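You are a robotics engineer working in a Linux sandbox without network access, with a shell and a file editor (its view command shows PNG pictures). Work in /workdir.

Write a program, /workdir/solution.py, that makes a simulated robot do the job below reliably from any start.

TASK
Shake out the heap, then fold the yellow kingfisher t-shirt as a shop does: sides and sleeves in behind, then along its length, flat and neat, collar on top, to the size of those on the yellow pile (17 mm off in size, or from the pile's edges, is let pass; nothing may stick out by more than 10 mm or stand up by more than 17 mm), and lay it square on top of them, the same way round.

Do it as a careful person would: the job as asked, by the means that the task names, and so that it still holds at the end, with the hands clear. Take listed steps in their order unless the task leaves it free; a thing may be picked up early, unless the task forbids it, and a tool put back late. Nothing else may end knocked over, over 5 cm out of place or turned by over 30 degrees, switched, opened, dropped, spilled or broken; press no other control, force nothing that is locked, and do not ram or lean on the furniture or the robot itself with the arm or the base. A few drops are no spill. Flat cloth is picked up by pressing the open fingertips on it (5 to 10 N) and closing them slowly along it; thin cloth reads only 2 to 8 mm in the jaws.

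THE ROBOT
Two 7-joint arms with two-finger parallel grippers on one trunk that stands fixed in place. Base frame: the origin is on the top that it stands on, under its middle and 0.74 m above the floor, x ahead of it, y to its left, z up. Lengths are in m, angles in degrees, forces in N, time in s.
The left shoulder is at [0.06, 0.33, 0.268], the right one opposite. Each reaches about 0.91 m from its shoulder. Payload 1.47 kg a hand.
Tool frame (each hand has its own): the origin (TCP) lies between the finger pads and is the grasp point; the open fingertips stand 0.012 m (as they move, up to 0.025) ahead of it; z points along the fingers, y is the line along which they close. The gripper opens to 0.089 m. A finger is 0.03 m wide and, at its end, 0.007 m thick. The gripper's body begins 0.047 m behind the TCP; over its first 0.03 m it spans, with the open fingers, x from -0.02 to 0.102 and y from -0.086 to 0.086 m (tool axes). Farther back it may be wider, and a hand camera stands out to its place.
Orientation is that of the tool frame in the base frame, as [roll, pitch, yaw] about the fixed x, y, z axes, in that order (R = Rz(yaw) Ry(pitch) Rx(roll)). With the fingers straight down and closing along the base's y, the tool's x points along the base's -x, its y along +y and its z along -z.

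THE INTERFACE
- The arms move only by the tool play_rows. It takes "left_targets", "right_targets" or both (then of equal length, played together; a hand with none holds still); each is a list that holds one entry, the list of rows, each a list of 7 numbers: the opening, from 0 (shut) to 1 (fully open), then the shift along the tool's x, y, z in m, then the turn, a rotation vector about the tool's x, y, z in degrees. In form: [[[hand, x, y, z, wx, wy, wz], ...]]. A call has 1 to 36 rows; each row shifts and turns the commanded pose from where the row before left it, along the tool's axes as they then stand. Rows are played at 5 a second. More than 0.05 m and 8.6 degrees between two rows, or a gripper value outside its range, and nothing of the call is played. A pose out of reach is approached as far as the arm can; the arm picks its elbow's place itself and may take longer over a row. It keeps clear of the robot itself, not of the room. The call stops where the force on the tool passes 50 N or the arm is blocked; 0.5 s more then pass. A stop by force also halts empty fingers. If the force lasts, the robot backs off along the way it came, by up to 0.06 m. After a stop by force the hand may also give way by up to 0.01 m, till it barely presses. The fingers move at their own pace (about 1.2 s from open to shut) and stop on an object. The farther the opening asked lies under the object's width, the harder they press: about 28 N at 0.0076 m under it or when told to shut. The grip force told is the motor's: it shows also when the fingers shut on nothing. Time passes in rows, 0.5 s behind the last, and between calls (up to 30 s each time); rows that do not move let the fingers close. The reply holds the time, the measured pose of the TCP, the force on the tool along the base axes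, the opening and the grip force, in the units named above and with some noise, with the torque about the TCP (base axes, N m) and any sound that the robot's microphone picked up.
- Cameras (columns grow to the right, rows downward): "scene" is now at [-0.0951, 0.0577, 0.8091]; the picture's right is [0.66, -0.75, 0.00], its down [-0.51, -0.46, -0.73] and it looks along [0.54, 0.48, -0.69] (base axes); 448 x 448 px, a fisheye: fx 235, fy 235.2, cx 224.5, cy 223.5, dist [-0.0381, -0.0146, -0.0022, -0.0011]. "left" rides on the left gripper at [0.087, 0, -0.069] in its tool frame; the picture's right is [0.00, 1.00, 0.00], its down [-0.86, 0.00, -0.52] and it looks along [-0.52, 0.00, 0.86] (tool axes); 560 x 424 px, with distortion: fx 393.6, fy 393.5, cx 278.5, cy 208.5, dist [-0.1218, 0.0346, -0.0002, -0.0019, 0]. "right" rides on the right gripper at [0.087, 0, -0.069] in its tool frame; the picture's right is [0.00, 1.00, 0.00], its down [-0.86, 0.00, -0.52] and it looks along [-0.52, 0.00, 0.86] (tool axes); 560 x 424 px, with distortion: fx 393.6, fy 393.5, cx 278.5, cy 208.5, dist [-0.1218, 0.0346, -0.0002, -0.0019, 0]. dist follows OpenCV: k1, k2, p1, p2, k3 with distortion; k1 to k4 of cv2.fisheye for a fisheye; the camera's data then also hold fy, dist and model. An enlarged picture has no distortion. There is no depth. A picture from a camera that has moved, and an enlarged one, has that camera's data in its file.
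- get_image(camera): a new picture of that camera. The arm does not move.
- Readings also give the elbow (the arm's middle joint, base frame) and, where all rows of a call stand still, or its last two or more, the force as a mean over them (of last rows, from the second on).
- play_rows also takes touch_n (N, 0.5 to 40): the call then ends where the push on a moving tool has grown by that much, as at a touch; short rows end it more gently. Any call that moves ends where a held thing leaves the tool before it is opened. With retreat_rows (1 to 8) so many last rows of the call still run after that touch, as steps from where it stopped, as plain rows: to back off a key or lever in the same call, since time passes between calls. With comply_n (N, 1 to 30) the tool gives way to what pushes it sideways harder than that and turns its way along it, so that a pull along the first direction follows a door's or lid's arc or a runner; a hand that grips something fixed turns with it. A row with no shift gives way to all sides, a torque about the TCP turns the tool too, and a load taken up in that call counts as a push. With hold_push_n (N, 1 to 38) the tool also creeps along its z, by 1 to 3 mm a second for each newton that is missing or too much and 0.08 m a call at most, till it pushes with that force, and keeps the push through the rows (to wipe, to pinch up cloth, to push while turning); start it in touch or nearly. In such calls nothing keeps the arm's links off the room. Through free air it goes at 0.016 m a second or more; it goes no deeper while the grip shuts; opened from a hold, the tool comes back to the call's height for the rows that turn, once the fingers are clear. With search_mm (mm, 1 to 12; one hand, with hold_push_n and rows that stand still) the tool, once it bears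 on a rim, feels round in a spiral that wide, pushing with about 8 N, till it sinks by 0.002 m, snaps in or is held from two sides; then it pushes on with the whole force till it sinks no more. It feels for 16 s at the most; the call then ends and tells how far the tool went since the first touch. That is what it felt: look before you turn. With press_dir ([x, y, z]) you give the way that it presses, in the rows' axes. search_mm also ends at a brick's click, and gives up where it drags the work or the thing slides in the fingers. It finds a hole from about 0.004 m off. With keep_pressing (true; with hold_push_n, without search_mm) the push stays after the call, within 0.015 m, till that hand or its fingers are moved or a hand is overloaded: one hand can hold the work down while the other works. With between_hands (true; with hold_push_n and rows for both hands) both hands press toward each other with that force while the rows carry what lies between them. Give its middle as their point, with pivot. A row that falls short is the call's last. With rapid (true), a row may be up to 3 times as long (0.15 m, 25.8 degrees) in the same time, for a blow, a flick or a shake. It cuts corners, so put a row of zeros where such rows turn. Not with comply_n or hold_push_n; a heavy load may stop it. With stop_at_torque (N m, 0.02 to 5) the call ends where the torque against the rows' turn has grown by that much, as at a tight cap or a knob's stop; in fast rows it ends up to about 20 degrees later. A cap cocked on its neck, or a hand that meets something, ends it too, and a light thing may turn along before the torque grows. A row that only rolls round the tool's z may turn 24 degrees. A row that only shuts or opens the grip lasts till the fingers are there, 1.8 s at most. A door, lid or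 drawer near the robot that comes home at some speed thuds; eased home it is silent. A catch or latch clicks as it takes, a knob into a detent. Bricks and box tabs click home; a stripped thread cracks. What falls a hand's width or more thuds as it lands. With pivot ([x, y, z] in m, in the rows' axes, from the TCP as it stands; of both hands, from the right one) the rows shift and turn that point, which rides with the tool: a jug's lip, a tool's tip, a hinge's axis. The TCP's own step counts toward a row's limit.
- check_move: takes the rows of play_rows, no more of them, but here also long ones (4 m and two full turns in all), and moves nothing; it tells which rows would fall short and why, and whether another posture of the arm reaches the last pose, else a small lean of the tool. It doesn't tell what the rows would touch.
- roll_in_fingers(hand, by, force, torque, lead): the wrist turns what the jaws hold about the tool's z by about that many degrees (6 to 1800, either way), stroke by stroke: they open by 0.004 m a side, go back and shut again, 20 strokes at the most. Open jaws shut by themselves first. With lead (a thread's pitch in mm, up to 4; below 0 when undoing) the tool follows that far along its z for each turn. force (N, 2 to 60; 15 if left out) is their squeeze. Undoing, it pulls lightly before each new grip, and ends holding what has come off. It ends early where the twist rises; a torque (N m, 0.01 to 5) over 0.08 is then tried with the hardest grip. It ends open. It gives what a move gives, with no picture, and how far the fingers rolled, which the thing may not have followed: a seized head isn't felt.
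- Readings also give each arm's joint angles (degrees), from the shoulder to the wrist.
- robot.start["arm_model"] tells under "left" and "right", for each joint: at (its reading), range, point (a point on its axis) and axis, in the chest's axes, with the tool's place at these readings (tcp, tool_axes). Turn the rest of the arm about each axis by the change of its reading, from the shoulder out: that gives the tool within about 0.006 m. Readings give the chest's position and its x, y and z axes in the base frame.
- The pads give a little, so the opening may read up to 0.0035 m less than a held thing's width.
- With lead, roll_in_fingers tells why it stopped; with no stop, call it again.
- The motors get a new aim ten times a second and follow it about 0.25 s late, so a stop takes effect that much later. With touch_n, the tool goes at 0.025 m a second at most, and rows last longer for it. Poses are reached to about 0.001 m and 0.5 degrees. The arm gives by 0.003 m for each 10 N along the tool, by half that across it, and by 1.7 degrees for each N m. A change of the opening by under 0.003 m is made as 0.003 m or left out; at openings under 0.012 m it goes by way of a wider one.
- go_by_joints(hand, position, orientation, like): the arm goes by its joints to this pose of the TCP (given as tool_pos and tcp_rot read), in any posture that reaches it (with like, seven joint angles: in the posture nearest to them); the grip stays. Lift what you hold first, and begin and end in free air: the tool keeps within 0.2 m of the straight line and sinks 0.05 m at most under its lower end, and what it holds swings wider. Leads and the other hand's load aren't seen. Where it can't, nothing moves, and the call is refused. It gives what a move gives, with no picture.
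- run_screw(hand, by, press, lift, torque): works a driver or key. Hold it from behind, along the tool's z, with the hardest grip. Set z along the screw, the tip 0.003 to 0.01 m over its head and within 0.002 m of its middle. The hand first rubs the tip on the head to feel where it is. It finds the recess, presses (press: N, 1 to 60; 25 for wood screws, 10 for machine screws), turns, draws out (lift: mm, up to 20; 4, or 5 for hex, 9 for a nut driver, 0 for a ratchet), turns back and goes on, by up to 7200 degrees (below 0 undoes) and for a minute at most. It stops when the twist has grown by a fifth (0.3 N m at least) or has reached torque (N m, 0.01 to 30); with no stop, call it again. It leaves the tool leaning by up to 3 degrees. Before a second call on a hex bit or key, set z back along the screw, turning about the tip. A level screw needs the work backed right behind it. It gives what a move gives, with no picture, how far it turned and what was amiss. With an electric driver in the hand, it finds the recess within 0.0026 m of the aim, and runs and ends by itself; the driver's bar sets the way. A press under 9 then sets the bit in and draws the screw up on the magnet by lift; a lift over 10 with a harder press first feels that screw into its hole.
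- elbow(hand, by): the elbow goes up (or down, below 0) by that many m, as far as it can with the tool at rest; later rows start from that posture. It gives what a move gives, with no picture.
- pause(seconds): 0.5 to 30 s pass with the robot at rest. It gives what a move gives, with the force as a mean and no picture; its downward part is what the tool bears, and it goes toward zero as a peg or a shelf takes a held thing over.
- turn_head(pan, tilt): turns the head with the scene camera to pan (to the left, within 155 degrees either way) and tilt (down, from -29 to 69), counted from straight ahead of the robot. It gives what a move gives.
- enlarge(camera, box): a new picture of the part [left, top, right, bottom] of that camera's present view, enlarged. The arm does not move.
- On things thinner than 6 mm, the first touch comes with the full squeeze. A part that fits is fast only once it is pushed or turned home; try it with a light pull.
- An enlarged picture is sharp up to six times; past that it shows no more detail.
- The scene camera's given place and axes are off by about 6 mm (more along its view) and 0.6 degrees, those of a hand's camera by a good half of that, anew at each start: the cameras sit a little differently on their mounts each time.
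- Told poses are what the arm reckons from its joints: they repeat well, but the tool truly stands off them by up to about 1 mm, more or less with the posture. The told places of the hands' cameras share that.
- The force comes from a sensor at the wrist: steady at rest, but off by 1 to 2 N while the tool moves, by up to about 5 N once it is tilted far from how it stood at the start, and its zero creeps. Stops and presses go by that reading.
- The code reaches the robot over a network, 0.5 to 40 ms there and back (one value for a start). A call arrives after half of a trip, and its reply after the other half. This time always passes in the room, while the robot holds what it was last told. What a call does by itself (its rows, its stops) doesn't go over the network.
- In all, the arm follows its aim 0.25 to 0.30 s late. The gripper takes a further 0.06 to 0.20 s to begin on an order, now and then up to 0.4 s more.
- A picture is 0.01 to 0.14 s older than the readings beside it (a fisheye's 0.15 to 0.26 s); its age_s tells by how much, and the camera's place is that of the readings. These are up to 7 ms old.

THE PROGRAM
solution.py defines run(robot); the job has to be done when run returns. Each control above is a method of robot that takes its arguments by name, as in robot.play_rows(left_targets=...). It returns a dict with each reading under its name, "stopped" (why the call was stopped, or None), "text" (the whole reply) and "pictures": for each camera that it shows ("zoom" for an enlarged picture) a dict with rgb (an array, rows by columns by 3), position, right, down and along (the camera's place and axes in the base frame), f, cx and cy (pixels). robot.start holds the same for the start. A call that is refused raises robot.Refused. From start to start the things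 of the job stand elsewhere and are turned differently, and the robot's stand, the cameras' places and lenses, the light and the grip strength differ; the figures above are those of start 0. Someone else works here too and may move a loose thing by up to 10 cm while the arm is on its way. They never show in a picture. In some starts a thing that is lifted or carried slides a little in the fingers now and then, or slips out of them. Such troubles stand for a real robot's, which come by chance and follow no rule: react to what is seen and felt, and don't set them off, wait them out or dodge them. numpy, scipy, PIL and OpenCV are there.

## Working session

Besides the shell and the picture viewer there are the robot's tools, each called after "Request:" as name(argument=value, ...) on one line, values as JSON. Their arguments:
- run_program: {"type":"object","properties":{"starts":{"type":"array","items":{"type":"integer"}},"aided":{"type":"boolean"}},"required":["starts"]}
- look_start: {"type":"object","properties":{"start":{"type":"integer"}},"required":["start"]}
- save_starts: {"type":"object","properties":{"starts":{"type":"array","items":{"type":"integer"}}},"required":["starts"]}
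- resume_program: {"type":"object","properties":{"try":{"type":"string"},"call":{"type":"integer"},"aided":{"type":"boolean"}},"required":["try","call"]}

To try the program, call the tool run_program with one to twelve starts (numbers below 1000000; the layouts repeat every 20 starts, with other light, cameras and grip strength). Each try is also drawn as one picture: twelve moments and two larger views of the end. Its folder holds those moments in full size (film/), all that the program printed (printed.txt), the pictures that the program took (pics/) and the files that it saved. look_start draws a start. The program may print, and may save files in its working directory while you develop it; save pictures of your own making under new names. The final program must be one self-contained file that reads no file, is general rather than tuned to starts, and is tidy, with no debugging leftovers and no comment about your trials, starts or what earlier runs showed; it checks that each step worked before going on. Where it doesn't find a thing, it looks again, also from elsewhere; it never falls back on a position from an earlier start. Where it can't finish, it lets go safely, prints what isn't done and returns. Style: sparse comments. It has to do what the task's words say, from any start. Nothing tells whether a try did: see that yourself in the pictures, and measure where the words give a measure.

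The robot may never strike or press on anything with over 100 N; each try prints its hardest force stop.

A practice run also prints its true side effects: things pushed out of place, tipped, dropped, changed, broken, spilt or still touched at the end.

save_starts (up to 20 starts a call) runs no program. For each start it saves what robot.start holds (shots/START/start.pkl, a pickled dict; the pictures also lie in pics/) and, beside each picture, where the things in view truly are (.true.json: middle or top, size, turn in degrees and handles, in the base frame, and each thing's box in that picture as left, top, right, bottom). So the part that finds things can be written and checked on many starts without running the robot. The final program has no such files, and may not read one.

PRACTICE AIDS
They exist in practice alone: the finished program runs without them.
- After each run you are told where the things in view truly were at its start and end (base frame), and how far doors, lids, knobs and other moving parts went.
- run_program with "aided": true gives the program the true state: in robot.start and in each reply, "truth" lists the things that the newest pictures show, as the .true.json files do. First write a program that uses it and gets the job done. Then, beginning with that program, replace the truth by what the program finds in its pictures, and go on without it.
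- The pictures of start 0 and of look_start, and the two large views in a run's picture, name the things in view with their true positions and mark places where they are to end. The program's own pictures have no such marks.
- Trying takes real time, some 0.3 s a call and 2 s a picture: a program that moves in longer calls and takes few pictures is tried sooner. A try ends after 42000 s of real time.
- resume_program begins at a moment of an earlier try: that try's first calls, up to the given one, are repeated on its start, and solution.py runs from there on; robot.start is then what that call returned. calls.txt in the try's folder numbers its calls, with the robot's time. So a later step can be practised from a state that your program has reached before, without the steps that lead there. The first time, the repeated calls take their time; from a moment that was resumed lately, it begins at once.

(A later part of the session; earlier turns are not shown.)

```bash
cd /workdir && sed -n 1,50p solution.py; sed -n 565,1292p solution.py
```

```text
"""Folds the heaped yellow t-shirt and lays it on the yellow pile.

The shirt is shaken out by its cuffs, hung by its hem and laid face down. Its sides are folded in to the
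pile's width, its shoulders are folded back onto the hem, and both hands carry it to the pile.
If it does not lie square there, it is taken off and done once more.
"""
import collections
import contextlib
import copy
import itertools
import math
import numpy as np
import cv2
from scipy import ndimage
from scipy.optimize import least_squares
from scipy.spatial import cKDTree
from scipy.spatial.transform import Rotation as Rot

HANDS = ("left", "right")
SIDE = {"left": 1, "right": -1}
OTHER = {"left": "right", "right": "left"}
SHOULDER = {"left": np.array([0.06, 0.33]), "right": np.array([0.06, -0.33])}
WALL_X = -0.115
TIP = 0.025
FULL = 0.0887
EYE = np.array([0.087, 0, -0.069])
EYE_AXES = np.array([[0, 1, 0], [-0.856, 0, -0.517], [-0.517, 0, 0.856]])
DOWN = np.diag([-1.0, 1.0, -1.0])
UP, YAW, GRIP = np.eye(7)[[2, 3, 6]]

HEM_HALF = 0.158
JAW = 0.03
MIDDLE_Y = -0.012
CUFF_SLACK, HEM_SLACK = 0.004, -0.002
NARROWER = np.array([0.006, 0.011])
SKEW, SLEW = 18, 1.8
# Tilts of the fingers, open and shut, by what they pinch.
THIN, LAYERED, HEAPED, FOLDED, DEEPER = (3, 3), (4, 10), (8, 12), (10, 12), (7.5, 12)
RETRIES, ROUNDS, PATIENCE_S = 8, 16, 2400
BOARD_RIM = 0.052
LOOKOUTS = [(0.35, 0.41), (0.35, 0.65), (0.38, -0.2), (0.36, 0.1)]
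# Ways to lay the hanging shirt down: the hands' place along the way, their height and their lean.
OUTWARD = [(0.26, 0.47, -20), (0.25, 0.38, -20), (0.38, 0.26, -10), (0.53, 0.19, 0), (0.49, 0.12, 0), (0.45, 0.04, 0)]
INWARD = [(0.58, 0.42, 10), (0.58, 0.3, 10), (0.4, 0.2, -10), (0.23, 0.2, -28), (0.25, 0.04, -25)]
ASIDE = [(-0.13, 0.46, 40), (-0.125, 0.33, 28), (-0.06, 0.2, 15), (0.04, 0.09, 5), (0.118, 0.042, 0)]
BEDDING = [(0.425, 0.45, 20), (0.215, 0.24, 0), (0, 0.03, -35), (-0.018, 0.046, -40)]
SLEEVE_PATS = [(0.099, 0.022), (0.134, 0.022), (0.169, 0.022), (0.119, 0.067), (0.154, 0.067), (0.189, 0.067),
               (0.139, 0.112), (0.174, 0.112)]




def P(xy=(np.nan, np.nan), z=np.nan, yaw=np.nan, lean=(np.nan, np.nan), grip=np.nan):
    return np.array([xy[0], xy[1], z, yaw, lean[0], lean[1], grip], float)


class Bot:
    """A hand's pose is [x, y, z, yaw, lean_x, lean_y, grip]; its yaw runs on without wrapping."""

    def __init__(self, robot):
        self.robot = robot
        self.last = dict(robot.start)
        chest = np.array(self.last["chest position"], float)
        self.arms = {h: Arm(h, self.last["arm_model"][h], chest) for h in HANDS}
        self.grip, self.aim, self.head = {}, {}, None
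        self.twists, self.shunned = dict.fromkeys(HANDS, np.inf), []
        self.fix = {name: np.zeros(6) for name in ("scene", *HANDS)}
        for h in HANDS:
            g = self.opening(h) / FULL
            self.grip[h] = min(g, 1.0) if g > 0.2 else 0.0

    def pos(self, h):
        return np.array(self.last[h + "_tool_pos"], float)

    def rot(self, h):
        return Rot.from_euler("xyz", self.last[h + "_tcp_rot"], degrees=True).as_matrix()

    def force(self, h):
        return np.array(self.last[h + "_ft_force"], float)

    def opening(self, h):
        return float(self.last[h + "_opening"])

    def pose(self, h):
        """Where the hand is; while it is pushed off its aim, that aim."""
        aim = self.aim.get(h)
        if aim is not None and np.linalg.norm(self.force(h)) > 2 and np.linalg.norm(aim[:3] - self.pos(h)) < 0.01:
            return aim.copy()
        p, r = self.pos(h), self.rot(h)
        lean = lean_of(r)
        mid = heading(p[:2] - SHOULDER[h]) + 180 + SIDE[h] * self.last[h + "_joint angles"][6]
        return np.array([*p, nearest(yaw_of(r, lean), mid), *lean, self.grip[h]])

    def take(self, reply):
        self.last.update(reply)
        return reply

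    def play(self, paths, **opts):
        """paths: hand -> poses, one a row."""
        n = max(map(len, paths.values()))
        paths = {h: [self.pose(h), *p] + [p[-1]] * (n - len(p)) for h, p in paths.items()}
        for h, path in paths.items():
            elbow = self.arms[h].follow(np.array([self.last[h + "_joint angles"]]), path, [0])[1][0, :, Arm.ELBOW, 0]
            if elbow.min() < min(WALL_X - 0.01, elbow[0] - 0.003):
                raise Upset("the elbow would come too near the wall")
        for i in range(0, n, 36):
            args = {}
            for h, path in paths.items():
                rows = []
                for a, b in zip(path[i:i + 36], path[i + 1:i + 37]):
                    r = frame(*a[3:6])
                    turn = Rot.from_matrix(r.T @ frame(*b[3:6])).as_rotvec(degrees=True)
                    rows.append([float(v) for v in (np.clip(b[6], 0, 1), *r.T @ (b[:3] - a[:3]), *turn)])
                args[h + "_targets"] = [rows]
                self.grip[h], self.aim[h] = rows[-1][0], np.array(b)
            reply = self.take(self.robot.play_rows(**args, **opts))
            short = max(np.linalg.norm(self.aim[h][:3] - self.pos(h)) for h in paths)
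            if reply["stopped"] or short > 0.025:
                self.aim = {}
                if "blocked" in (reply["stopped"] or "blocked"):
                    self.shunned.append(dict(self.twists))
                raise Stopped(f"a move ended early ({reply['stopped'] or 'it fell short'})")

    def route(self, goals, step=0.048, turn=8.2, start=None):
        """Rows through the goals (hand -> pose or list of poses; nan keeps a value), the hands in step."""
        goals = {h: np.atleast_2d(np.array(g, float)) for h, g in goals.items()}
        now = start or {h: self.pose(h) for h in goals}
        paths = {h: [] for h in goals}
        for k in range(max(map(len, goals.values()))):
            nxt, n = {}, 1
            for h, g in goals.items():
                g = g[min(k, len(g) - 1)]
                nxt[h] = np.where(np.isnan(g), now[h], g)
                d = nxt[h] - now[h]
                swing = math.hypot(abs(d[3]) + 0.3 * np.hypot(d[4], d[5]) * (abs(d[3]) > 5), np.hypot(d[4], d[5]))
                n = max(n, math.ceil(np.linalg.norm(d[:3]) / step), math.ceil(swing / turn))
            for h in goals:
                paths[h] += [now[h] + (nxt[h] - now[h]) * t / n for t in range(1, n + 1)]
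            now = nxt
        return paths

    def go(self, goals, step=0.048, turn=8.2, wait=0, **opts):
        paths = self.route(goals, step, turn)
        self.play({h: p + [p[-1]] * wait for h, p in paths.items()}, **opts)

    def jump(self, h, pose, q):
        angles = Rot.from_matrix(frame(*pose[3:6])).as_euler("xyz", degrees=True)
        return self.take(self.robot.go_by_joints(hand=h, position=pose[:3].tolist(), orientation=angles.tolist(),
                                                 like=np.asarray(q, float).tolist()))

    def plan(self, goals, flips=(0, 180)):
        goals = {h: np.array(g, float) for h, g in goals.items()}
        rows = self.route(goals, 0.04, 10, start={h: g[0] for h, g in goals.items()})
        rows = {h: [goals[h][0]] + r for h, r in rows.items()}
        return choose_postures(self.arms, rows, flips, self.shunned)

    def jumps(self, places):
        """places: hand -> pose and posture. Each arm goes by its joints as soon as the other is out of its way."""
        todo = list(places) * 2
        while todo:
            h = todo.pop(0)
            try:
                self.jump(h, *places[h])
                todo = [k for k in todo if k != h]
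            except self.robot.Refused:
                if h not in todo:
                    self.go({h: places[h][0]})

    def stage(self, goals, flips=(0, 180)):
        """Goes to the first of the goals in postures that suit them all; gives the turn to add to their yaws."""
        choice, room = self.plan(goals, flips)
        if room < -0.02:
            raise Unreachable("the shirt lies out of the arms' reach")
        self.twists = {h: choice[h][0][2] if h in choice else np.inf for h in HANDS}
        self.jumps({h: (goals[h][0] + YAW * turn, q) for h, (q, turn) in choice.items()})
        return {h: 180 * round((self.pose(h)[3] - goals[h][0][3]) / 180) for h in goals}

    def park(self, hands=HANDS):
        rest = {h: P([0.40, 0.47 * SIDE[h]], 0.3, 180, (0, 0)) for h in hands}
        away = [h for h in hands if np.linalg.norm(self.pos(h) - rest[h][:3]) > 0.02]
        away.sort(key=lambda h: -SIDE[h] * self.pos(h)[1])
        self.jumps({h: (rest[h], [-22, -20, 0, 125, 0, 75, -22]) for h in away})

    def look(self, name):
        pic = self.robot.get_image(camera=name)["pictures"][name]
        return Cam(pic, name, self.opening(name) if name in HANDS else 0).corrected(self.fix[name])

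    def zoom(self, points):
        """The head camera's enlarged picture of these places."""
        px = self.head.corrected(self.fix["scene"]).project(points)
        full = min(self.head.rgb.shape[:2])
        size = np.clip(np.ptp(px, axis=0).max() + 16, full / 5, full)
        corner = np.clip((px.min(0) + px.max(0) - size) / 2, 0, full - size)
        box = [int(c) for c in (*corner, *corner + size)]
        return Cam(self.robot.enlarge(camera="scene", box=box)["pictures"]["zoom"], "scene").corrected(self.fix["scene"])


def tip_pose(xy, z, yaw, lean=(0, 0), gap=0.0):
    """The pose that has the fingertips at this place."""
    return np.r_[np.r_[xy, z] - TIP * frame(yaw, *lean)[:, 2], yaw, lean, gap / FULL]


def view_pose(xy, yaw):
    """The pose that has the hand's camera straight above this place."""
    lean = -20 * unit(yaw)
    return np.r_[np.r_[xy, 0.47] - frame(yaw, *lean) @ EYE, yaw, lean, 1.0]


def abreast(stations, twist):
    """Poses for hands side by side. A station: x, y, z, heading from right to left, half the span, lean ahead."""
    stations = np.array(stations, float)
    steps = [np.linspace(a, b, 2 + int(abs(b[3] - a[3]) // 25))[1:] for a, b in zip(stations, stations[1:])]
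    return {h: np.array([P((x, y) + SIDE[h] * half * unit(across), z, across + 90 + SIDE[h] * twist, lean * unit(across - 90), 0)
                         for x, y, z, across, half, lean in np.vstack([stations[:1], *steps])]) for h in HANDS}


def shoulder_pose(h, tip, axis, hang, slopes):
    """A hand at a shoulder of the folded shirt, which lies along the axis (hang 0) or hangs (hang 1).

    slopes: the angles between the fingers and the cloth while it lies and while it hangs.
    """
    s = SIDE[h]
    slope = np.interp(hang**0.85, (0, 1), slopes)
    r = rz(axis) @ about([0, 1, 0], 85 * hang) @ frame(90 * s - s * SKEW, *unit(-s * SKEW) * (90 - slope))
    lean = lean_of(r)
    return tip_pose(tip[:2], tip[2], nearest(yaw_of(r, lean), 180 + axis - s * (90 + SKEW * (1 - hang))), lean)


def drawn_off(pose, away):
    """Poses in which the fingers open and wipe the cloth's edge flat as they leave along this heading."""
    steps = ((0.005, 0.001, 0.12), (0.01, 0.002, 0.24), (0.015, 0.003, 0.34), (0.022, 0.004, 0.34),
             (0.03, 0.009, 0.34), (0.035, 0.04, 0.34), (0.035, 0.08, 0.34))
    upright = -max(pose[4], 0)
    return [pose + np.r_[unit(away) * d, z, 0, upright * np.interp(z, (0.009, 0.08), (0, 1)), 0, grip] for d, z, grip in steps]


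class Pile(collections.namedtuple("Pile", "frame length width top")):
    def clearance(self, points):
        """How far the points lie to the right of the pile's board."""
        return -self.frame.of(points)[..., 1] - self.width / 2 - BOARD_RIM

    def has_moved(self, cam):
        rim = np.array([self.frame.at(u * self.length, v * self.width) for u, v in ((-0.4, -0.5), (0.5, -0.5), (0.5, 0.5), (-0.4, 0.5))])
        share = bare_share(cam, filled(rim, -0.006) & ~filled(rim, -0.022), self.top)
        return share > 0.22


class Folder(Bot):
    pile = cam = outline = trail = lower_half = None
    shakes = doubted = missed = 0
    stacked = False

    def look_down(self, xy, yaws=(90, 270, 180)):
        h = "left" if xy[1] > -0.05 else "right"
        poses = [view_pose(xy, yaw) for yaw in yaws]
        pose = max(poses, key=lambda p: min(self.plan({h: [p, p]}, (0,))[1], 0.03))
        self.park([OTHER[h]])
        self.stage({h: [pose, pose]}, (0,))
        return self.look(h)

    def tune_cameras(self):
        self.take(self.robot.turn_head(pan=0, tilt=62))
        self.park()
        self.head = self.look("scene")
        cams = [self.zoom([(x, y + d, 0) for x in (0.1, 0.55) for d in (-0.2, 0.2)]) for y in (0.15, -0.15)]
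        for xy, yaw in (((0.38, -0.2), 90), ((0.42, -0.14), 270), ((0.33, 0.1), 270), ((0.36, 0.08), 90)):
            cams.append(self.look_down(xy, [yaw]))
        self.fix = calibrate(cams)

    def find_pile(self):
        def piles(cam, z):
            return [hull(o) for o in blobs(cloth_mask(cam, z), 0.01) if on_board(cam, o, z)]

        places = ([self.pile.frame.origin] if self.pile else []) + LOOKOUTS
        for xy in places:
            top = self.look_down(xy)
            found = piles(top, 0.05)
            if found and np.linalg.norm(found[0].mean(0) - xy) > 0.03:
                top = self.look_down(found[0].mean(0))
                found = piles(top, 0.05)
            if found:
                z = height_of(top, self.look_down(found[0].mean(0) - (0, 0.12)), found[0], 0.05)
                self.pile = Pile(*folded_shirt(top, hull(top.on_plane(top.project(raised(found[0], 0.05)), z)[:, :2]), z), z)
                return
        raise Upset("the yellow pile was not found")

    def loose_cloth(self, cam, z):
        """The camera's plan of yellow cloth other than the pile."""
        f, length, width, top = self.pile
        box = [(*f.at(u * length, v * width), h) for u in (-0.58, 0.58) for v in (-0.58, 0.58) for h in (0, top + 0.05 * self.stacked)]
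        return cloth_mask(cam, z) & ~filled(hull(cam.on_plane(cam.project(box), z)[:, :2]))

    def survey(self, z=0.005):
        """Finds the shirt's outline, taking its rim to lie at height z."""
        self.park()
        self.cam = self.look("scene")
        if self.pile.has_moved(self.cam):
            self.find_pile()
            self.park()
        found = blobs(self.loose_cloth(self.cam, z))
        if found:
            self.cam = self.zoom(raised(found[0], z))
            found = blobs(self.loose_cloth(self.cam, z))
        for xy in LOOKOUTS[::-1]:
            if not found:
                self.cam = self.look_down(xy)
                found = blobs(self.loose_cloth(self.cam, z))
        if not found:
            raise Upset("the shirt was not found")
        self.outline = found[0]
        return self.outline

    def has_moved(self):
        """Whether cloth shows outside the outline, unless a second survey has borne that outline out."""
        cam = self.zoom(raised(np.vstack([self.outline - 0.06, self.outline + 0.06]), 0))
        near = filled(self.outline, 0.12) & ~filled(self.outline, 0.015)
        if np.linalg.norm(self.outline.mean(0) - self.doubted) < 0.005 or not blobs(self.loose_cloth(cam, 0.005) & near, 0.0005):
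< truncated lines 318-527 >
....suppress(Stopped):
            self.go({h: [tip_pose(p, t, nearest(angle[h], self.pose(h)[3], 180), lean, 0.014)
                         for p in ps for t in (clear, clear - 0.001, z + 0.011, z, z, clear)] for h, ps in places.items()}, 0.045)
        self.go({h: P(z=z + 0.15) for h in places})

    def fold_side(self, s):
        """Folds the right (-1) and then the left (1) side over, with its sleeve."""
        f, width, length = body_of(self.survey(), 0.22)
        uv = f.of(self.outline)
        # The folds spread when they are pressed flat, most where the sleeves lie.
        wanted = self.pile.width - NARROWER
        if s < 0:
            hem_v, top_v = -wanted / 2
        elif abs(width - HEM_HALF - wanted[0] / 2) > 0.025:
            raise Upset("the right side did not stay folded")
        else:
            hem_v, top_v = wanted + (edge_at(uv, -1, 0.03, 0.02), edge_at(uv, -1, 0.37, 0.03))
        line = Frame(f.at(0.03, hem_v), heading(f.at(0.37, top_v) - f.at(0.03, hem_v)))
        v = edge_at(uv, s, 0.025) - s * 0.019
        hem = f.at(edge_at(uv[:, ::-1], -1, v) + 0.02, v)
        corner, inward, jaw = self.outline[np.argmax(uv @ (0.25, s))], f.angle - s * 60, JAW
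        cuff = corner + 0.017 * unit(inward) + 0.013 * unit(inward - s * 90)
        if s * f.of(corner)[1] < edge_at(uv, s, 0.2) * s + 0.058:
            # The sleeve is curled under: it goes over as it lies, held by its rolled edge.
            corner, inward, jaw = f.at(length - 0.115, edge_at(uv, s, length - 0.115)), f.angle - s * 97, JAW + 0.006
            cuff = corner + 0.021 * unit(inward)
        if self.pile.clearance(corner) < 0.023:
            raise Upset("the sleeve lies too near the pile")
        near, far = HANDS[::s]
        droop = np.clip(length - 0.118 - f.of(corner)[0], 0, 0.025)
        past_base = np.interp(np.linalg.norm(hem - SHOULDER[near]), (0.165, 0.195), (30, 0))
        spots = {near: (cuff, inward, jaw), far: (hem, f.angle - s * (90 + past_base), JAW)}

        def arc(h, lean):
            at, inward, _ = spots[h]
            slack, ahead, end = (CUFF_SLACK - droop / 2, droop, 0.012 if s < 0 else 0.02) if h == near else (HEM_SLACK, 0, 0.012)
            r = s * line.of(at)[1] - slack
            skew = nearest(inward - line.angle + s * 90, 0)
            return [tip_pose(at + line.U * ahead * t - s * line.V * r * (1 - math.cos(math.pi * t)),
                             0.72 * r * math.sin(math.pi * t) + end * min(1, 2 * t) + 0.002,
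                             nearest(inward + 90, 180, 180) - 2 * skew * t, s * line.V * lean * t) for t in np.arange(1, 13) / 12]

        options = [{near: arc(near, a), far: arc(far, b)} for a, b in ((25, 12), (25, 0), (12, 0), (0, 0))]
        paths = max(options, key=lambda paths: min(self.plan(paths)[1], 0.015))
        self.carry(paths, self.pinch(spots, paths), 0.048)
        self.release({h: 2 * line.angle - spots[h][1] + 180 for h in HANDS})
        self.go({near: P(lean=(0, 0)), far: P((0.25, -0.2 * s), 0.2, lean=(0, 0))})
        self.pat({near: [line.at(length - u, -s * v) for u, v in SLEEVE_PATS]}, {near: line.angle}, 0.005 + 0.001 * s, 0.045, staged=True)

    def fold_up(self):
        """Draws the shirt out by its shoulders, folds them back onto the hem and creases the fold."""
        f, width, length = body_of(self.survey(0.003), 0.4)
        uv = f.of(self.outline)
        if abs(width - self.pile.width + 0.003) > 0.015 or np.ptp(uv[:, 1]) > self.pile.width + 0.024 or length < 0.41:
            raise Upset("the sides are not folded to the pile's width")
        beyond, out = 0.031, 0.265 - f.origin[0]
        held = {h: edge_at(uv, s, length - 0.06) - s * 0.02 for h, s in SIDE.items()}
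        lines = {h: min(edge_at(uv[:, ::-1], 1, v) - 0.025, length - 0.034) for h, v in held.items()}

        def poses(g, h, stations):
            """Near the end of the arm's reach the fingers lean outward."""
            tips = [g.at(u, held[h]) for u, _, _ in stations]
            least = np.interp(np.linalg.norm(tips - SHOULDER[h], axis=1), (0.69, 0.75), (-3, 15))
            return [tip_pose(p, z, f.angle + 180 + 90 * SIDE[h], max(lean, a) * g.U) for p, a, (_, z, lean) in zip(tips, least, stations)]

        def over(g, h, line):
            end = length - beyond - line
            return poses(g, h, ((line - 0.03, 0.075, 0), (line - 0.1, 0.09, 5), (line - 0.25, 0.095, 10),
                                (end + 0.035, 0.1, 15), (end + 0.012, 0.06, 18), (end + 0.003, 0.035, 20), (end, 0.02, 20)))

        draw = {h: poses(f, h, ((u + 0.01, 0.02, -3), (u + out, 0.04, 0))) for h, u in lines.items()}
        g = Frame(f.at(out, 0), f.angle)
        back = {h: over(g, h, lines[h]) for h in HANDS}
        turns = self.pinch({h: (f.at(lines[h], v), f.angle + 180, 0.04) for h, v in held.items()},
                           {h: draw[h] + back[h] + drawn_off(back[h][-1], f.angle + 180)[3:4] for h in HANDS}, LAYERED)
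        self.carry(draw, turns)
        found = blobs(self.loose_cloth(self.zoom([(*g.at(u, v), 0) for u in (-0.06, 0.3) for v in (-0.14, 0.14)]), 0.005))
        if not found or abs(g.of(found[0])[:, 0].min()) > 0.04:
            raise Upset("the shirt did not follow when it was drawn out")
        # The shirt swings toward the hand with the deeper bite; that hand has to stop short by as much.
        g = body_of(found[0], 0.2)[0]
        line, ahead = np.mean(list(lines.values())), g.U @ (self.pos("left") - self.pos("right"))[:2] / 2
        self.carry({h: over(g, h, line + s * ahead) for h, s in SIDE.items()}, turns)
        self.release(dict.fromkeys(HANDS, g.angle + 180))
        self.rise()
        hem = g.origin
        g, _, length = body_of(self.survey(0.012), 0.17)
        self.lower_half, self.missed = length - g.of(hem)[0], 0
        self.pat({"right": [g.at(length - 0.012, v) for v in (0.016, -0.016, 0.048, -0.048, 0.078, -0.078)]},
                 {"right": g.angle}, 0.006, 0.045)

    def tuck_in(self):
        """Pushes back what pokes out of the folded shirt's sides; gives the shirt's axes and length."""
        for allowed in (0.0045, 0.0045, 0.0045, 0.009):
            outline = self.survey(0.01)
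            f, length, width = folded_shirt(self.cam, hull(outline), 0.01)
            if max(abs(length - self.pile.length - 0.004), abs(width - self.pile.width)) > 0.02 or abs(f.angle) > 45:
                raise Upset("the shirt is not folded like those on the pile")
            out, u, v, h = max((*bulge(f.of(outline), s), h) for h, s in SIDE.items())
            if out < allowed:
                return f, length
            push = ((out + 0.02, 0.12), (out + 0.02, 0.015), (out + 0.02, 0.004), (0.009, 0.004), (0.001, 0.007), (0.001, 0.007),
                    (0.02, 0.007), (0.02, 0.12))
            poses = np.array([tip_pose(f.at(u, v + SIDE[h] * off), z, f.angle + 180) for off, z in push])
            self.go({h: poses + YAW * self.stage({h: poses})[h]})
        raise Upset("something sticks out of the folded shirt")

    def hem_is_loose(self, h, line):
        """Whether cloth still lies where the hand has pinched, or hangs beside its outer finger."""
        cam, s = self.look(h), SIDE[h]
        under = [(*line.at(u, s * v), 0.003) for u in (-0.02, 0.01) for v in (0.05, 0.08)]
        beside = [self.pos(h) + self.rot(h) @ (x, -s * y, TIP) for x in (-0.02, 0.015) for y in (0.02, 0.035)]
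        return cloth_share(cam, under) > 0.25 or cloth_share(cam, beside) > 0.15

    def stack(self):
        """Takes all layers beside the collar and lays the shirt on the pile."""
        self.find_pile()
        f, length = self.tuck_in()
        bite, tilts = (0.046, DEEPER) if self.missed else (0.036, FOLDED)
        hang = np.clip(self.lower_half, length - 0.023, length - 0.007) - bite
        half, top = self.pile.width / 2 - 0.023, self.pile.top + 0.007
        spots = {h: (f.at(length / 2 - hang, s * half), f.angle - SKEW * s, bite + 0.011) for h, s in SIDE.items()}

        def lay(h, g, z, slopes, past=0.0):
            """The fold touches down a little past its place and is drawn back to it."""
            poses = [shoulder_pose(h, (*g.at(length / 2 + past, SIDE[h] * half), top + hang + 0.035), g.angle, 1, slopes)]
            for t in np.arange(13) / 12:
                back, up = np.abs(unit(90 - 90 * t)) ** 1.2
                tip = (*g.at(length / 2 + past * (1 - t) - hang * back, SIDE[h] * half), z + 0.007 + (hang - 0.012) * up)
                poses.append(shoulder_pose(h, tip, g.angle, 1 - t, slopes))
            return poses

        def onto_pile(twist):
            """Makes up for the shirt's slewing as it lands, which grows with the twist that it hangs in."""
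            turn = np.clip(0.28 * twist, -5, 3)
            g = Frame(self.pile.frame.at(0, -0.0011 * turn), self.pile.frame.angle - SLEW - turn)
            return g, {"left": lay("left", g, top, (110, 0), 0.006),
                       "right": lay("right", g, top, (78, np.interp(g.angle, (-12, 7), (-8, -28))), 0.004)}

        def away(g):
            return {h: g.angle + 180 - SKEW * s for h, s in SIDE.items()}

        here = {h: lay(h, f, 0, (80, 0)) for h in HANDS}
        lift = {h: here[h][-2::-2] for h in HANDS}
        pile, down = onto_pile(0)
        # The hands work so close together that both cameras have to face outward.
        turns = self.pinch(spots, {h: lift[h] + down[h][1::3] + drawn_off(down[h][-1], away(pile)[h])[4:] for h in HANDS}, tilts, (180,))
        self.carry({h: lift[h][:2] for h in HANDS}, turns)
        if any(self.hem_is_loose(h, Frame(f.at(length / 2 - hang, 0), f.angle)) for h in HANDS):
            self.missed += 1
            self.carry({h: here[h][-3:] for h in HANDS}, turns)
            self.release(away(f))
            raise (Hitch if self.missed < 3 else Upset)("the fingers did not catch the lower half")
        self.carry({h: lift[h][2:] for h in HANDS}, turns)
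        sheet = [(*f.at(length / 2, v), z) for v in (-0.12, 0.12) for z in (0.07, 0.32)]
        cam = self.zoom(sheet + [(*f.at(-length / 2, v), 0) for v in (-0.13, 0.13)])
        hanging = blobs(self.loose_cloth(cam, 0.1))
        if not hanging or blobs(self.loose_cloth(cam, 0) & ~filled(hull(cam.on_plane(cam.project(sheet))[:, :2]), 0.01), 0.001):
            raise Upset("the fingers did not catch all layers")
        pile, down = onto_pile(math.degrees(edge_line(f.of(hanging[0])[:, ::-1], -1, -0.06, 0.06)[0]))
        self.carry({h: down[h][:1] * 3 for h in HANDS}, turns, 0.03)
        if self.pile.has_moved(self.zoom([(*pile.at(u, v), z) for u in (-0.15, 0.15) for v in (-0.13, 0.13) for z in (0, 0.15)])):
            raise Hitch("the pile was moved")
        self.carry(down, turns, 0.03)
        self.stacked = True
        self.release(away(pile))

    def feel_top(self, gap):
        """Lowers the left hand onto the shirt on the pile; gives the height of its tips."""
        at, yaw, z = self.pile.frame.at(0.03, 0), self.pile.frame.angle + 180, self.pile.top + 0.026
        self.park(["right"])
        yaw += self.stage({"left": [tip_pose(at, z + up, yaw, gap=gap) for up in (0.12, 0.04)]})["left"]
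        self.go({"left": tip_pose(at, z + 0.04, yaw, gap=gap)})
        rest = self.force("left")[2]
        while self.force("left")[2] < rest + 4 and z > self.pile.top + 0.006:
            z -= 0.002
            self.go({"left": tip_pose(at, z, yaw, gap=gap)})
        return z

    def smooth(self):
        """Pats the shirt flat on the pile, as deep as a first press shows that it gives."""
        pile = self.pile.frame
        self.go({"left": P(pile.at(0.03, 0.1), 0.25, lean=(0, 0)), "right": P((0.4, 0.05), 0.25, lean=(0, 0))})
        z = self.feel_top(0.014)
        self.go({"left": self.aim["left"] + 0.055 * UP})
        rows = ((0.092, (0, 0.035, -0.035, 0.07, -0.07), 0), (0.055, (0.07, 0.025, -0.025, -0.07), 0),
                (0.018, (-0.07, -0.025, 0.025, 0.07), 0), (-0.02, (0.07, 0.025, -0.025, -0.07), -5),
                (-0.057, (-0.07, -0.035, 0.035, 0.07), -12), (-0.088, (0.07, 0.042, -0.042, -0.07), -15))
        for u, vs, lean in rows:
            places = {"left": [pile.at(u, v) for v in vs]}
            self.pat(places, {"left": pile.angle}, z + 0.002 - lean * 0.0002, z + 0.04, (lean, 0), staged=lean == 0)

    def faults(self):
        """What keeps the shirt from lying square on the pile, as seen from above."""
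        f, length, width, top = self.pile
        cam = self.look_down(f.origin)
        self.park()
        found = [o for o in blobs(cloth_mask(cam, top + 0.02), 0.01) if np.linalg.norm(o.mean(0) - f.origin) < 0.1]
        if not found or blobs(self.loose_cloth(self.look("scene"), 0.005)):
            return ["the shirt does not lie on the pile"]
        uv = f.of(found[0])
        over = np.r_[uv.max(0), -uv.min(0)] - np.array([length, width] * 2) / 2
        return ["the shirt is not square with the pile's edges"] * int(np.abs(over).max() > 0.017)

    def take_off(self):
        """Pinches a badly laid shirt up from the pile and heaps it before the trunk."""
        if not blobs(self.loose_cloth(self.look("scene"), 0.005), 0.02):
            self.feel_top(JAW)
            self.play({"left": [np.r_[self.aim["left"][:6], JAW / FULL * t] for t in np.r_[np.arange(7, 1, -1) / 8, 0, 0]]})
            if not self.holds("left"):
                raise Upset("it could not be taken off again")
            self.go({"left": [P(z=0.2), P(z=0.5), P((0.4, 0.05), 0.5), P((0.4, MIDDLE_Y), 0.35), P((0.33, MIDDLE_Y), 0.08)]}, 0.03)
        self.drop()
        self.stacked = False

    def fold_and_stack(self):
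        """After a hitch that left the shirt as it was, that step is done again; after other upsets, all of them."""
        steps = [self.spread, self.press_sleeves, lambda: self.fold_side(-1), lambda: self.fold_side(1), self.fold_up, self.stack]
        step = upsets = 0
        while not self.stacked:
            try:
                steps[step]()
                step, self.shunned = step + 1, []
            except (Upset, self.robot.Refused) as why:
                upsets += 1
                if upsets > RETRIES or self.last["clock"] > PATIENCE_S:
                    raise
                before = self.outline
                self.let_go()
                if not (isinstance(why, Hitch) and step and same_shape(before, self.survey())):
                    step = 0

    def attempt(self):
        self.fold_and_stack()
        self.smooth()
        return self.faults()


def run(robot):
    folder = Folder(robot)
    try:
        folder.tune_cameras()
        folder.find_pile()
        faults = folder.attempt()
        if faults:
            folder.take_off()
            faults = folder.attempt()
    except (Upset, robot.Refused) as why:
        folder.let_go()
        faults = [f"the shirt is not {'flat and square on' if folder.stacked else 'folded onto'} the pile: {why}"]
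    for fault in faults:
        print("Not done:", fault)
```

```bash
cd /workdir && ls runs/059_start1102/pics | awk -F_ '$1>=160 && $1<=225' | tr '\n' ' '; echo; sed -n 140,185p runs/059_start1102/calls.txt; sed -n 836,928p solution.py; sed -n 1028,1046p solution.py; grep -l twist tmp/t*.py
```

```text
160_left.json 160_left.png 162_scene.json 162_scene.png 163_zoom.json 163_zoom.png 167_zoom.json 167_zoom.png 172_left.json 172_left.png 173_right.json 173_right.png 175_zoom.json 175_zoom.png 177_zoom.json 177_zoom.png 207_left.json 207_left.png 209_scene.json 209_scene.png 210_scene.json 210_scene.png 221_scene.json 221_scene.png 222_zoom.json 222_zoom.png 224_left.json 224_left.png 
140 265.6 s go_by_joints
141 266.7 s play_rows
142 266.7 s enlarge
143 268.2 s play_rows
144 270.5 s play_rows
145 271.5 s play_rows
146 271.5 s get_image
147 271.5 s get_image
148 274.3 s play_rows
149 274.3 s enlarge
150 278.6 s play_rows
151 278.6 s enlarge
152 282.5 s play_rows
153 285.0 s play_rows
154 286.9 s play_rows
155 290.3 s go_by_joints
156 292.6 s go_by_joints
157 293.6 s play_rows
158 294.3 s play_rows
159 295.3 s play_rows
160 303.0 s play_rows
161 303.8 s play_rows
162 304.7 s play_rows
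163 310.9 s play_rows
164 312.0 s play_rows
165 317.9 s play_rows
166 318.9 s play_rows
167 320.4 s go_by_joints
168 326.2 s play_rows
169 327.1 s play_rows
170 328.7 s go_by_joints
171 334.5 s play_rows
172 335.4 s play_rows
173 336.4 s go_by_joints
174 342.2 s play_rows
175 343.1 s play_rows
176 346.4 s go_by_joints
177 346.4 s get_image
178 349.1 s go_by_joints
179 349.2 s get_image
180 349.2 s get_image
181 350.6 s go_by_joints
182 351.5 s play_rows
183 352.2 s play_rows
184 356.2 s play_rows
185 363.9 s play_rows
    def pinch(self, spots, then, tilts=THIN, flips=(0, 180)):
        """Takes the cloth by its edge: the inner finger holds it down while the outer one comes along the table.

        spots: hand -> the inner finger's place, the heading into the cloth and the opening. The tilts, open and
        shut, keep the outer finger on the table while the inner one rides on the cloth. The postures are chosen
        to suit the poses in `then`; gives the half turns of the wrists that these need.
        """
        thick = tilts in (HEAPED, FOLDED, DEEPER)
        # Cloth wedges under the tips as they meet, a tilted finger digs in, and near its base an arm hardly gives.
        stiff = {h: np.linalg.norm(spots[h][0] - SHOULDER[h]) < 0.31 for h in spots}
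        rise = {h: 0.003 if thick else 0.0012 * stiff[h] for h in spots}
        give = {h: (-0.0004, 0.003) if thick else (-0.0008 if stiff[h] else -0.004, 0.012) for h in spots}
        middle = np.mean([spot[0] for spot in spots.values()], 0)

        def pose(h, shut=0.0, up=0.0, deeper=0.0):
            at, inward, jaw = spots[h]
            n, gap, tilt = unit(inward), (jaw + deeper) * (1 - shut), np.interp(shut, (0, 0.75), tilts)
            z = up - 0.0014 + (gap / 2 + 0.007) * math.radians(tilt) + np.interp(shut, (0.4, 0.8), (0, rise[h]))
            return tip_pose(at + n * (deeper - gap / 2), z, yaw[h], n * tilt, gap)

        def start(h):
            out = pose(h)[:2] - middle
            x, y = middle + out * max(1, 0.12 / np.linalg.norm(out))
            return P((x, y) if x > 0.22 else (0.22, np.clip(y, -0.12, 0.12)), 0.15, yaw[h], (0, 0), 0.4)

        yaw = {h: nearest(spots[h][1] + 90, then[h][0][3], 180) for h in spots}
        turns = self.stage({h: [start(h), pose(h, up=0.05), pose(h), pose(h, 1), *then[h]] for h in spots}, flips)
        yaw = {h: yaw[h] + turns[h] for h in spots}
        self.go({h: [pose(h, up=0.06), pose(h, up=0.035)] for h in spots})
        if self.has_moved():
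            raise Hitch("the shirt was moved")
        rest = {h: self.force(h)[2] for h in spots}
        todo = list(spots)
        for deeper in (0, 0.005, 0.011):
            self.go({h: [pose(h, 0, up, deeper) for up in (0.03, 0.016, 0.008, 0)] for h in todo})
            if not thick and any(self.force(h)[2] - rest[h] > 21 for h in todo):
                raise Upset("something hard lies under the fingers")
            ease = {h: np.clip((self.force(h)[2] - rest[h] - 7) / 2500, *give[h]) for h in todo}
            try:
                self.play({h: [pose(h, t, ease[h], deeper) for t in np.r_[np.arange(7) / 8, 1, 1]] for h in todo})
            except Stopped:
                left = {h: 1 - self.opening(h) / (spots[h][2] + deeper) for h in todo}
                self.play({h: [pose(h, t, ease[h] + 0.002, deeper) for t in (left[h], (left[h] + 1) / 2, 1, 1)] for h in todo})
            for _ in range(2):
                dragging = [h for h in todo if self.last[h + "_grasp_force"] < (10 if self.opening(h) > 0.0035 else 3)]
                if dragging:
                    self.play({h: [self.aim[h] + 0.0012 * UP] * 3 for h in dragging})
            todo = [h for h in todo if self.opening(h) < 0.001]
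            if not todo:
                self.trail = {h: [] for h in spots}
                return turns
            self.go({h: self.pose(h) + 0.03 * UP for h in todo})
        raise Hitch("the fingers did not catch the cloth")

    def holds(self, h):
        return self.grip[h] < 0.05 and self.opening(h) > 0.0004

    def carry(self, goals, turns, step=0.04, **opts):
        paths = self.route({h: np.array(g) + YAW * turns[h] for h, g in goals.items()}, step)
        try:
            self.play(paths, **opts)
        finally:
            reached = np.argmin(sum(np.linalg.norm(np.array(p)[:, :3] - self.pos(h), axis=1) for h, p in paths.items()))
            self.trail = {h: self.trail[h] + p[:reached + 1] for h, p in paths.items()}
        if not all(self.holds(h) for h in goals):
            raise Hitch("the cloth slipped out of the fingers")

    def release(self, away):
        self.trail = None
        try:
            self.go({h: drawn_off(self.aim[h], a) for h, a in away.items()})
        except Stopped:
            self.drop()

    def let_go(self):
        """Takes what the hands still hold back the way it came, and leaves it on the table."""
        with contextlib.suppress(Upset, self.robot.Refused):
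            if self.trail and self.trail["left"] and any(self.holds(h) for h in HANDS):
                self.go({h: poses[::-1] for h, poses in self.trail.items()})
        with contextlib.suppress(Upset, self.robot.Refused):
            self.drop()

    def rise(self):
        """Takes the low hands up and away from the trunk."""
        low = {h: self.pose(h) for h in HANDS if self.pos(h)[2] < 0.15}
        if low:
            self.go({h: [P(z=max(p[2], 0.1)), P((max(p[0], 0.26 + 0.3 * abs(p[1])), p[1]), 0.18, lean=(0, 0))] for h, p in low.items()})

    def drop(self):
        self.trail = None
        self.go({h: P(grip=0.36) for h in HANDS}, wait=2)
        self.rise()

    def press_sleeves(self):
        f, _, length = body_of(self.outline, 0.22)
        cloth = filled(self.outline)
        spots = ((0.089, 0.16), (0.124, 0.165), (0.159, 0.17), (0.114, 0.205), (0.144, 0.205))
        places = {h: [f.at(length - u, s * v) for u, v in spots] for h, s in SIDE.items()}
        places = {h: [p for p in ps if cloth[cells(p)] and self.pile.clearance(p) > 0.03] for h, ps in places.items()}
        self.pat({h: ps for h, ps in places.items() if ps}, {h: f.angle + 25 * s for h, s in SIDE.items()}, 0.002, 0.035)

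    def pat(self, places, angle, z, clear, lean=(0, 0), staged=False):
        """Presses the cloth down to height z at these places, the fingers side by side across the angle."""
        if not staged:
            self.stage({h: [tip_pose(ps[0], z + 0.12, angle[h] + 180, lean)] + [tip_pose(p, z, angle[h] + 180, lean) for p in ps]
                        for h, ps in places.items()})
        with contextlib.suppress(Stopped):
            self.go({h: [tip_pose(p, t, nearest(angle[h], self.pose(h)[3], 180), lean, 0.014)
                         for p in ps for t in (clear, clear - 0.001, z + 0.011, z, z, clear)] for h, ps in places.items()}, 0.045)
        self.go({h: P(z=z + 0.15) for h in places})

    def fold_side(self, s):
tmp/t15.py
```

```bash
cd /workdir && ls -lt dev | head -30; cat dev/strip.py; ls runs | sed 's/_.*//' | uniq -c | tail -15; ls -d runs/05[0-6]*; diff runs/056*/solution.py solution.py 2>/dev/null | head -5
```

```text
total 244
-rw-r--r-- 1 agent agent 13386 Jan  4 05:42 base.py
-rw-r--r-- 1 agent agent 34901 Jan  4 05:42 job.py
-rw-r--r-- 1 agent agent  2338 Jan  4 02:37 strip.py
-rw-r--r-- 1 agent agent  2366 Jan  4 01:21 main.py
-rw-r--r-- 1 agent agent   472 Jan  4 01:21 final.py
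-rw-r--r-- 1 agent agent 13725 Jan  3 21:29 see.py
-rw-r--r-- 1 agent agent  1506 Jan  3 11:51 e21.py
-rw-r--r-- 1 agent agent  1357 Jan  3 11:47 e20.py
drwxr-xr-x 2 agent agent  4096 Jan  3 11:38 old
-rw-r--r-- 1 agent agent   478 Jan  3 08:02 zooms.py
-rw-r--r-- 1 agent agent  1693 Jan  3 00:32 stage.py
-rw-r--r-- 1 agent agent  3770 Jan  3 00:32 arm.py
-rw-r--r-- 1 agent agent  3192 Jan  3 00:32 dbg.py
-rw-r--r-- 1 agent agent   686 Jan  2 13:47 ends.py
-rwxr-xr-x 1 agent agent   413 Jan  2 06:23 go.sh
-rw-r--r-- 1 agent agent   771 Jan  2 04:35 ops.py
-rwxr-xr-x 1 agent agent   482 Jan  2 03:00 sum.sh
-rw-r--r-- 1 agent agent  2785 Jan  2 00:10 mock.py
-rw-r--r-- 1 agent agent   478 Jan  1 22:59 edit.py
-rwxr-xr-x 1 agent agent   150 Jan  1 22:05 mk.sh
-rw-r--r-- 1 agent agent  1290 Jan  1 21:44 fake.py
-rw-r--r-- 1 agent agent  1547 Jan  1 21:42 tools.py
-rw-r--r-- 1 agent agent   813 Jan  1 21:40 e19.py
-rw-r--r-- 1 agent agent  4626 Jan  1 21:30 e18.py
-rw-r--r-- 1 agent agent  4056 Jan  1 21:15 e17.py
-rw-r--r-- 1 agent agent  1493 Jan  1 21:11 e16.py
-rw-r--r-- 1 agent agent  1971 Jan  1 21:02 e15.py
-rw-r--r-- 1 agent agent   235 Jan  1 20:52 e14.py
-rw-r--r-- 1 agent agent  7773 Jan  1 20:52 cloth.py
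import re,ast,sys
D='/workdir/dev/'
src={n:open(D+n+'.py').read() for n in ('base','arm','stage','see','job','final')}
i=src['base'].index('class Bot:'); k=src['base'].index('def P(')
head,bot,pose=src['base'][:i],src['base'][i:k],src['base'][k:]
doc='''"""Folds the heaped yellow t-shirt and lays it on the yellow pile.

The shirt is shaken out by its cuffs, hung by its hem and laid face down. Its sides are folded in to the
pile's width, its shoulders are folded back onto the hem, and both hands carry it to the pile.
If it does not lie square there, it is taken off and done once more.
"""
'''
s=doc+'\n\n\n'.join(p.strip('\n') for p in (head,src['see'],src['arm'],src['stage'],pose,bot,src['job'],src['final']))+'\n'
out=[]
for l in s.split('\n'):
    t=l.strip()
    if t.endswith('#DBG') or re.match(r'(log|show|dbg_look)\(',t) or re.match(r'for h in \w+: dbg_look',t): continue
    out.append(re.sub(r'; (log|show|dbg_look)\(.*$','',l))
s='\n'.join(out)
s=s.replace('self.last.get("arm_model", MODEL)','self.last["arm_model"]')
s=s.replace('except self.robot.Refused as why:','except self.robot.Refused:')
tree=ast.parse(s)
names=[n.id for n in ast.walk(tree) if isinstance(n,ast.Name) and isinstance(n.ctx,ast.Load)]+[n.attr for n in ast.walk(tree) if isinstance(n,ast.Attribute) and isinstance(n.ctx,ast.Load)]
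for n in ast.walk(tree):
    if isinstance(n,(ast.FunctionDef,ast.ClassDef)) and n.name not in names and n.name not in('run','__init__'): print('unused def',n.name)
    if isinstance(n,ast.Name) and isinstance(n.ctx,ast.Store) and n.id not in names and n.id!='_': print('unused name',n.id)
    if isinstance(n,ast.FunctionDef):
        loads={x.id for x in ast.walk(n) if isinstance(x,ast.Name) and isinstance(x.ctx,ast.Load)}
        for x in ast.walk(n):
            if isinstance(x,ast.Name) and isinstance(x.ctx,ast.Store) and x.id not in loads and x.id!='_': print('unused local',n.name,x.id)
            if isinstance(x,ast.arg) and x.arg not in loads and x.arg!='self': print('unused arg',n.name,x.arg)
for w in ('log(','show(','dbg','DBG','truth','MODEL','NAMES','dump('):
    for l in s.split('\n'):
        if w in l and 'np.log(' not in l: print('LEFT',l)
print(len(s.split('\n')),'lines; longest',max(map(len,s.split('\n'))))
open(sys.argv[1] if len(sys.argv)>1 else '/workdir/solution.py','w').write(s)
      1 044
      6 045
      2 046
      2 047
      8 048
      6 049
      1 050
      1 051
      1 053
      1 054
      6 055
      1 056
     12 057
     12 058
      8 059
runs/050_start723
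runs/051_start723
runs/053_start723
runs/054_start723
runs/055_start829
runs/055_start830
runs/055_start831
runs/055_start833
runs/055_start835
runs/055_start836
runs/056_start833
0a1,6
> """Folds the heaped yellow t-shirt and lays it on the yellow pile.
> 
> The shirt is shaken out by its cuffs, hung by its hem and laid face down. Its sides are folded in to the
> pile's width, its shoulders are folded back onto the hem, and both hands carry it to the pile.
```

```bash
cd /workdir && cat dev/main.py dev/dbg.py dev/mk.sh dev/go.sh; cmp dev/job.py tmp/job_058.py; ls runs/056_start833 runs/054_start723
```

```text
def dump(job, tag):
    p = job.pile
    log("STATE", tag, repr(dict(fix={k: v.round(6).tolist() for k, v in job.fix.items()},
        pile=[p.frame.origin.round(5).tolist(), round(float(p.frame.angle), 3), *map(float, p[1:])], under=job.lower_half and float(job.lower_half))))

def report(job):
    ts = job.last.get("truth") or []
    t = truth(job); p = [x for x in ts if x["name"].startswith("folded")]
    if t and p:
        p = max(p, key=lambda x: x["centre"][2]); f = Frame(p["centre"][:2], p["yaw"] - 90)
        log("REPORT pile", p["centre"], p["yaw"], "corners", (f.of(np.array(t["corners"])[:, :2]) * 1000).round().tolist(),
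            "neck", (f.of(t["neck"][:2]) * 1000).round(), "own", (f.of(np.array(t["own_corners"])[:, :2]) * 1000).round().tolist(), "top", t["top_z"], "centre", (f.of(t["centre"][:2]) * 1000).round(), t["centre"][2])

def end_views(job):
    C = job.pile.frame.origin
    job.look_down(C, [90])
    job.stage({"left": [P(C + [0, -0.25], 0.11, 270, (0, 85), 0.34)] * 2}, (0,)); job.look("left")
    show(job, "end"); report(job)
    job.park()

NAMES = "spread sleeves right left up stack smooth views".split()

def run(robot):
    global RETRIES, ROUNDS
    RETRIES, ROUNDS = 3, 8
    job = Folder(robot)
    job.first, job.final = NAMES.index(FROM), NAMES.index(TO)
    if STATES:
        STATE = min(STATES, key=lambda s: abs(s[0] - robot.start['clock']))[1]
        job.head = job.look("scene"); job.shakes = 1
        job.fix = {k: np.array(v) for k, v in STATE["fix"].items()}
        o, a, *rest = STATE["pile"]; job.pile = Pile(Frame(o, a), *rest)
        job.lower_half = STATE.get("under") or 0.205
        if FROM == "sleeves": job.survey()
    else:
        job.tune_cameras(); job.find_pile(); log([t for t in job.last.get("truth") or [] if t["name"].startswith("folded")][-1:])
    try:
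        if FROM == "views":
            RETRIES, ROUNDS = 8, 16
            job.stacked = True; log("FAULTS", job.faults()); job.take_off(); job.first = 0
        job.fold_and_stack()
        if job.final >= 6:
            dump(job, "before smooth clock %.1f" % job.last["clock"])
            job.smooth(); end_views(job); log("FAULTS", job.faults())
        else:
            job.survey()
    except (Upset, robot.Refused) as why:
        log("GAVE UP", why); job.let_go()
    dump(job, "end clock %.1f" % job.last["clock"])

import time as _time, pickle as _pickle
_T0 = _time.time()
_STARTS = {0: [0.5007, -0.003, 0.3144], 1: [0.4618, -0.0264, 0.3261], 2: [0.4627, 0.0064, 0.3609], 3: [0.3878, -0.0519, 0.3375], 4: [0.4627, -0.0102, 0.3358], 5: [0.3859, -0.066, 0.3247], 6: [0.4627, -0.0012, 0.3509], 7: [0.3903, -0.0321, 0.3118], 8: [0.3898, -0.0339, 0.3165], 9: [0.3858, -0.0645, 0.2943], 10: [0.384, -0.0782, 0.3371], 11: [0.4601, -0.046, 0.3534], 12: [0.3847, -0.0723, 0.3281], 13: [0.4584, -0.0595, 0.2746], 14: [0.4626, -0.0163, 0.364], 15: [0.5016, -0.0277, 0.2801], 16: [0.4628, -0.008, 0.2821], 17: [0.4625, -0.0178, 0.3654], 18: [0.389, -0.0469, 0.2867], 19: [0.3897, -0.0384, 0.3253]}
_print = print
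DBG = collections.deque(maxlen=3)
def log(*a):
    a = [str(x).replace('np.float64', '') for x in a]
    with open("log.txt", "a") as f:
        _print(*a, file=f)
def which(robot):
    p = np.array(robot.start["right_tool_pos"])
    return min(_STARTS, key=lambda i: np.linalg.norm(p - _STARTS[i]))
def truth(b):
    for t in (b.last.get("truth") or []):
        if "kingfisher" in t.get("name", ""):
            return t
def show(b, tag="", q=False):
    r = b.last
    log("##", tag, "t=%.1f real=%d" % (r["clock"], _time.time() - _T0), "stop=%s" % r.get("stopped") if r.get("stopped") else "")
    for h in HANDS:
        p = b.pose(h)
        log("   ", h[0], r[h + "_tool_pos"], p[3:6].round().tolist(), "F", r[h + "_ft_force"], "op", r[h + "_opening"], r[h+"_grasp_force"], "elb", r[h+"_elbow"][0], r[h + "_joint angles"] if q else "")
    t = truth(b)
    if t: log("    T", t.get("own_corners"), "neck", t.get("neck"), "open", t.get("lies_open"), "top", t.get("top_z"))
MODEL = {'left': {'at': [48.9, -33.88, -26.42, 123.46, -14.38, 87.72, -152.88], 'range': [[-175.0, 175.0], [-116.0, 118.0], [-175.0, 175.0], [-3.0, 181.0], [-175.0, 175.0], [-95.0, 178.0], [-175.0, 175.0]], 'point': [[0.06, 0.33, 0.0], [0.06, 0.33, 0.0], [-0.0474, 0.4531, 0.2433], [-0.0041, 0.439, 0.2695], [0.3121, 0.2989, 0.3303], [0.3121, 0.2989, 0.3303], [0.3796, 0.2643, 0.2332]], 'axis': [[0.0, 0.0, -1.0], [0.7536, 0.6574, 0.0], [0.3664, -0.42, -0.8303], [0.4321, 0.8671, -0.248], [-0.8895, 0.4551, 0.0414], [0.4555, 0.8903, 0.0002], [0.0014, -0.0009, 1.0]], 'slides': [False, False, False, False, False, False, False], 'tcp': [0.3794, 0.2645, 0.0834], 'tool_axes': [[-1.0, -0.0005, 0.0014], [-0.0005, 1.0, 0.0009], [-0.0014, 0.0009, -1.0]]}, 'right': {'at': [25.79, 4.89, 11.9, 95.12, -0.98, 80.08, -142.15], 'range':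 [[-175.0, 175.0], [-116.0, 118.0], [-175.0, 175.0], [-3.0, 181.0], [-175.0, 175.0], [-95.0, 178.0], [-175.0, 175.0]], 'point': [[0.06, -0.33, 0.0], [0.06, -0.33, 0.0], [0.0825, -0.3191, 0.292], [0.1239, -0.2871, 0.2876], [0.4018, -0.0731, 0.305], [0.4018, -0.0731, 0.305], [0.4618, -0.0265, 0.208]], 'axis': [[0.0, 0.0, 1.0], [-0.4351, 0.9004, 0.0], [0.0768, 0.0371, 0.9964], [-0.6107, 0.7917, 0.0176], [0.7781, 0.6041, -0.1721], [-0.6131, 0.79, 0.0008], [-0.0004, 0.0007, -1.0]], 'slides': [False, False, False, False, False, False, False], 'tcp': [0.4617, -0.0264, 0.0582], 'tool_axes': [[-1.0, 0.0006, 0.0004], [0.0006, 1.0, 0.0007], [-0.0004, 0.0007, -1.0]]}}
def dbg_look(b, h):
    b.look(h)
#!/bin/sh
cd /workdir; cat dev/base.py dev/arm.py dev/stage.py dev/see.py dev/job.py dev/dbg.py "$@" > solution.py; python3 -m py_compile solution.py
#!/bin/sh
# usage: go.sh FROM TO [rundirs]   (states taken from the rundirs' logs, lines 'before FROM', chosen by clock)
cd /workdir
A=$1; B=$2; shift; shift
printf '\nFROM, TO = "%s", "%s"\nSTATES = [\n' "$A" "$B" > tmp/args.py
for d in "$@"; do grep -E "^STATE before $A" $d/log.txt | sed -E 's/^.*clock ([0-9.]+) (.*)$/(\1, \2),/' >> tmp/args.py; done
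echo "]" >> tmp/args.py
dev/mk.sh dev/main.py tmp/args.py
runs/054_start723:
calls.txt
film
film.png
fix.pkl
log.txt
pics
printed.txt
solution.py

runs/056_start833:
calls.txt
film
film.png
fix.pkl
log.txt
pics
printed.txt
solution.py
```

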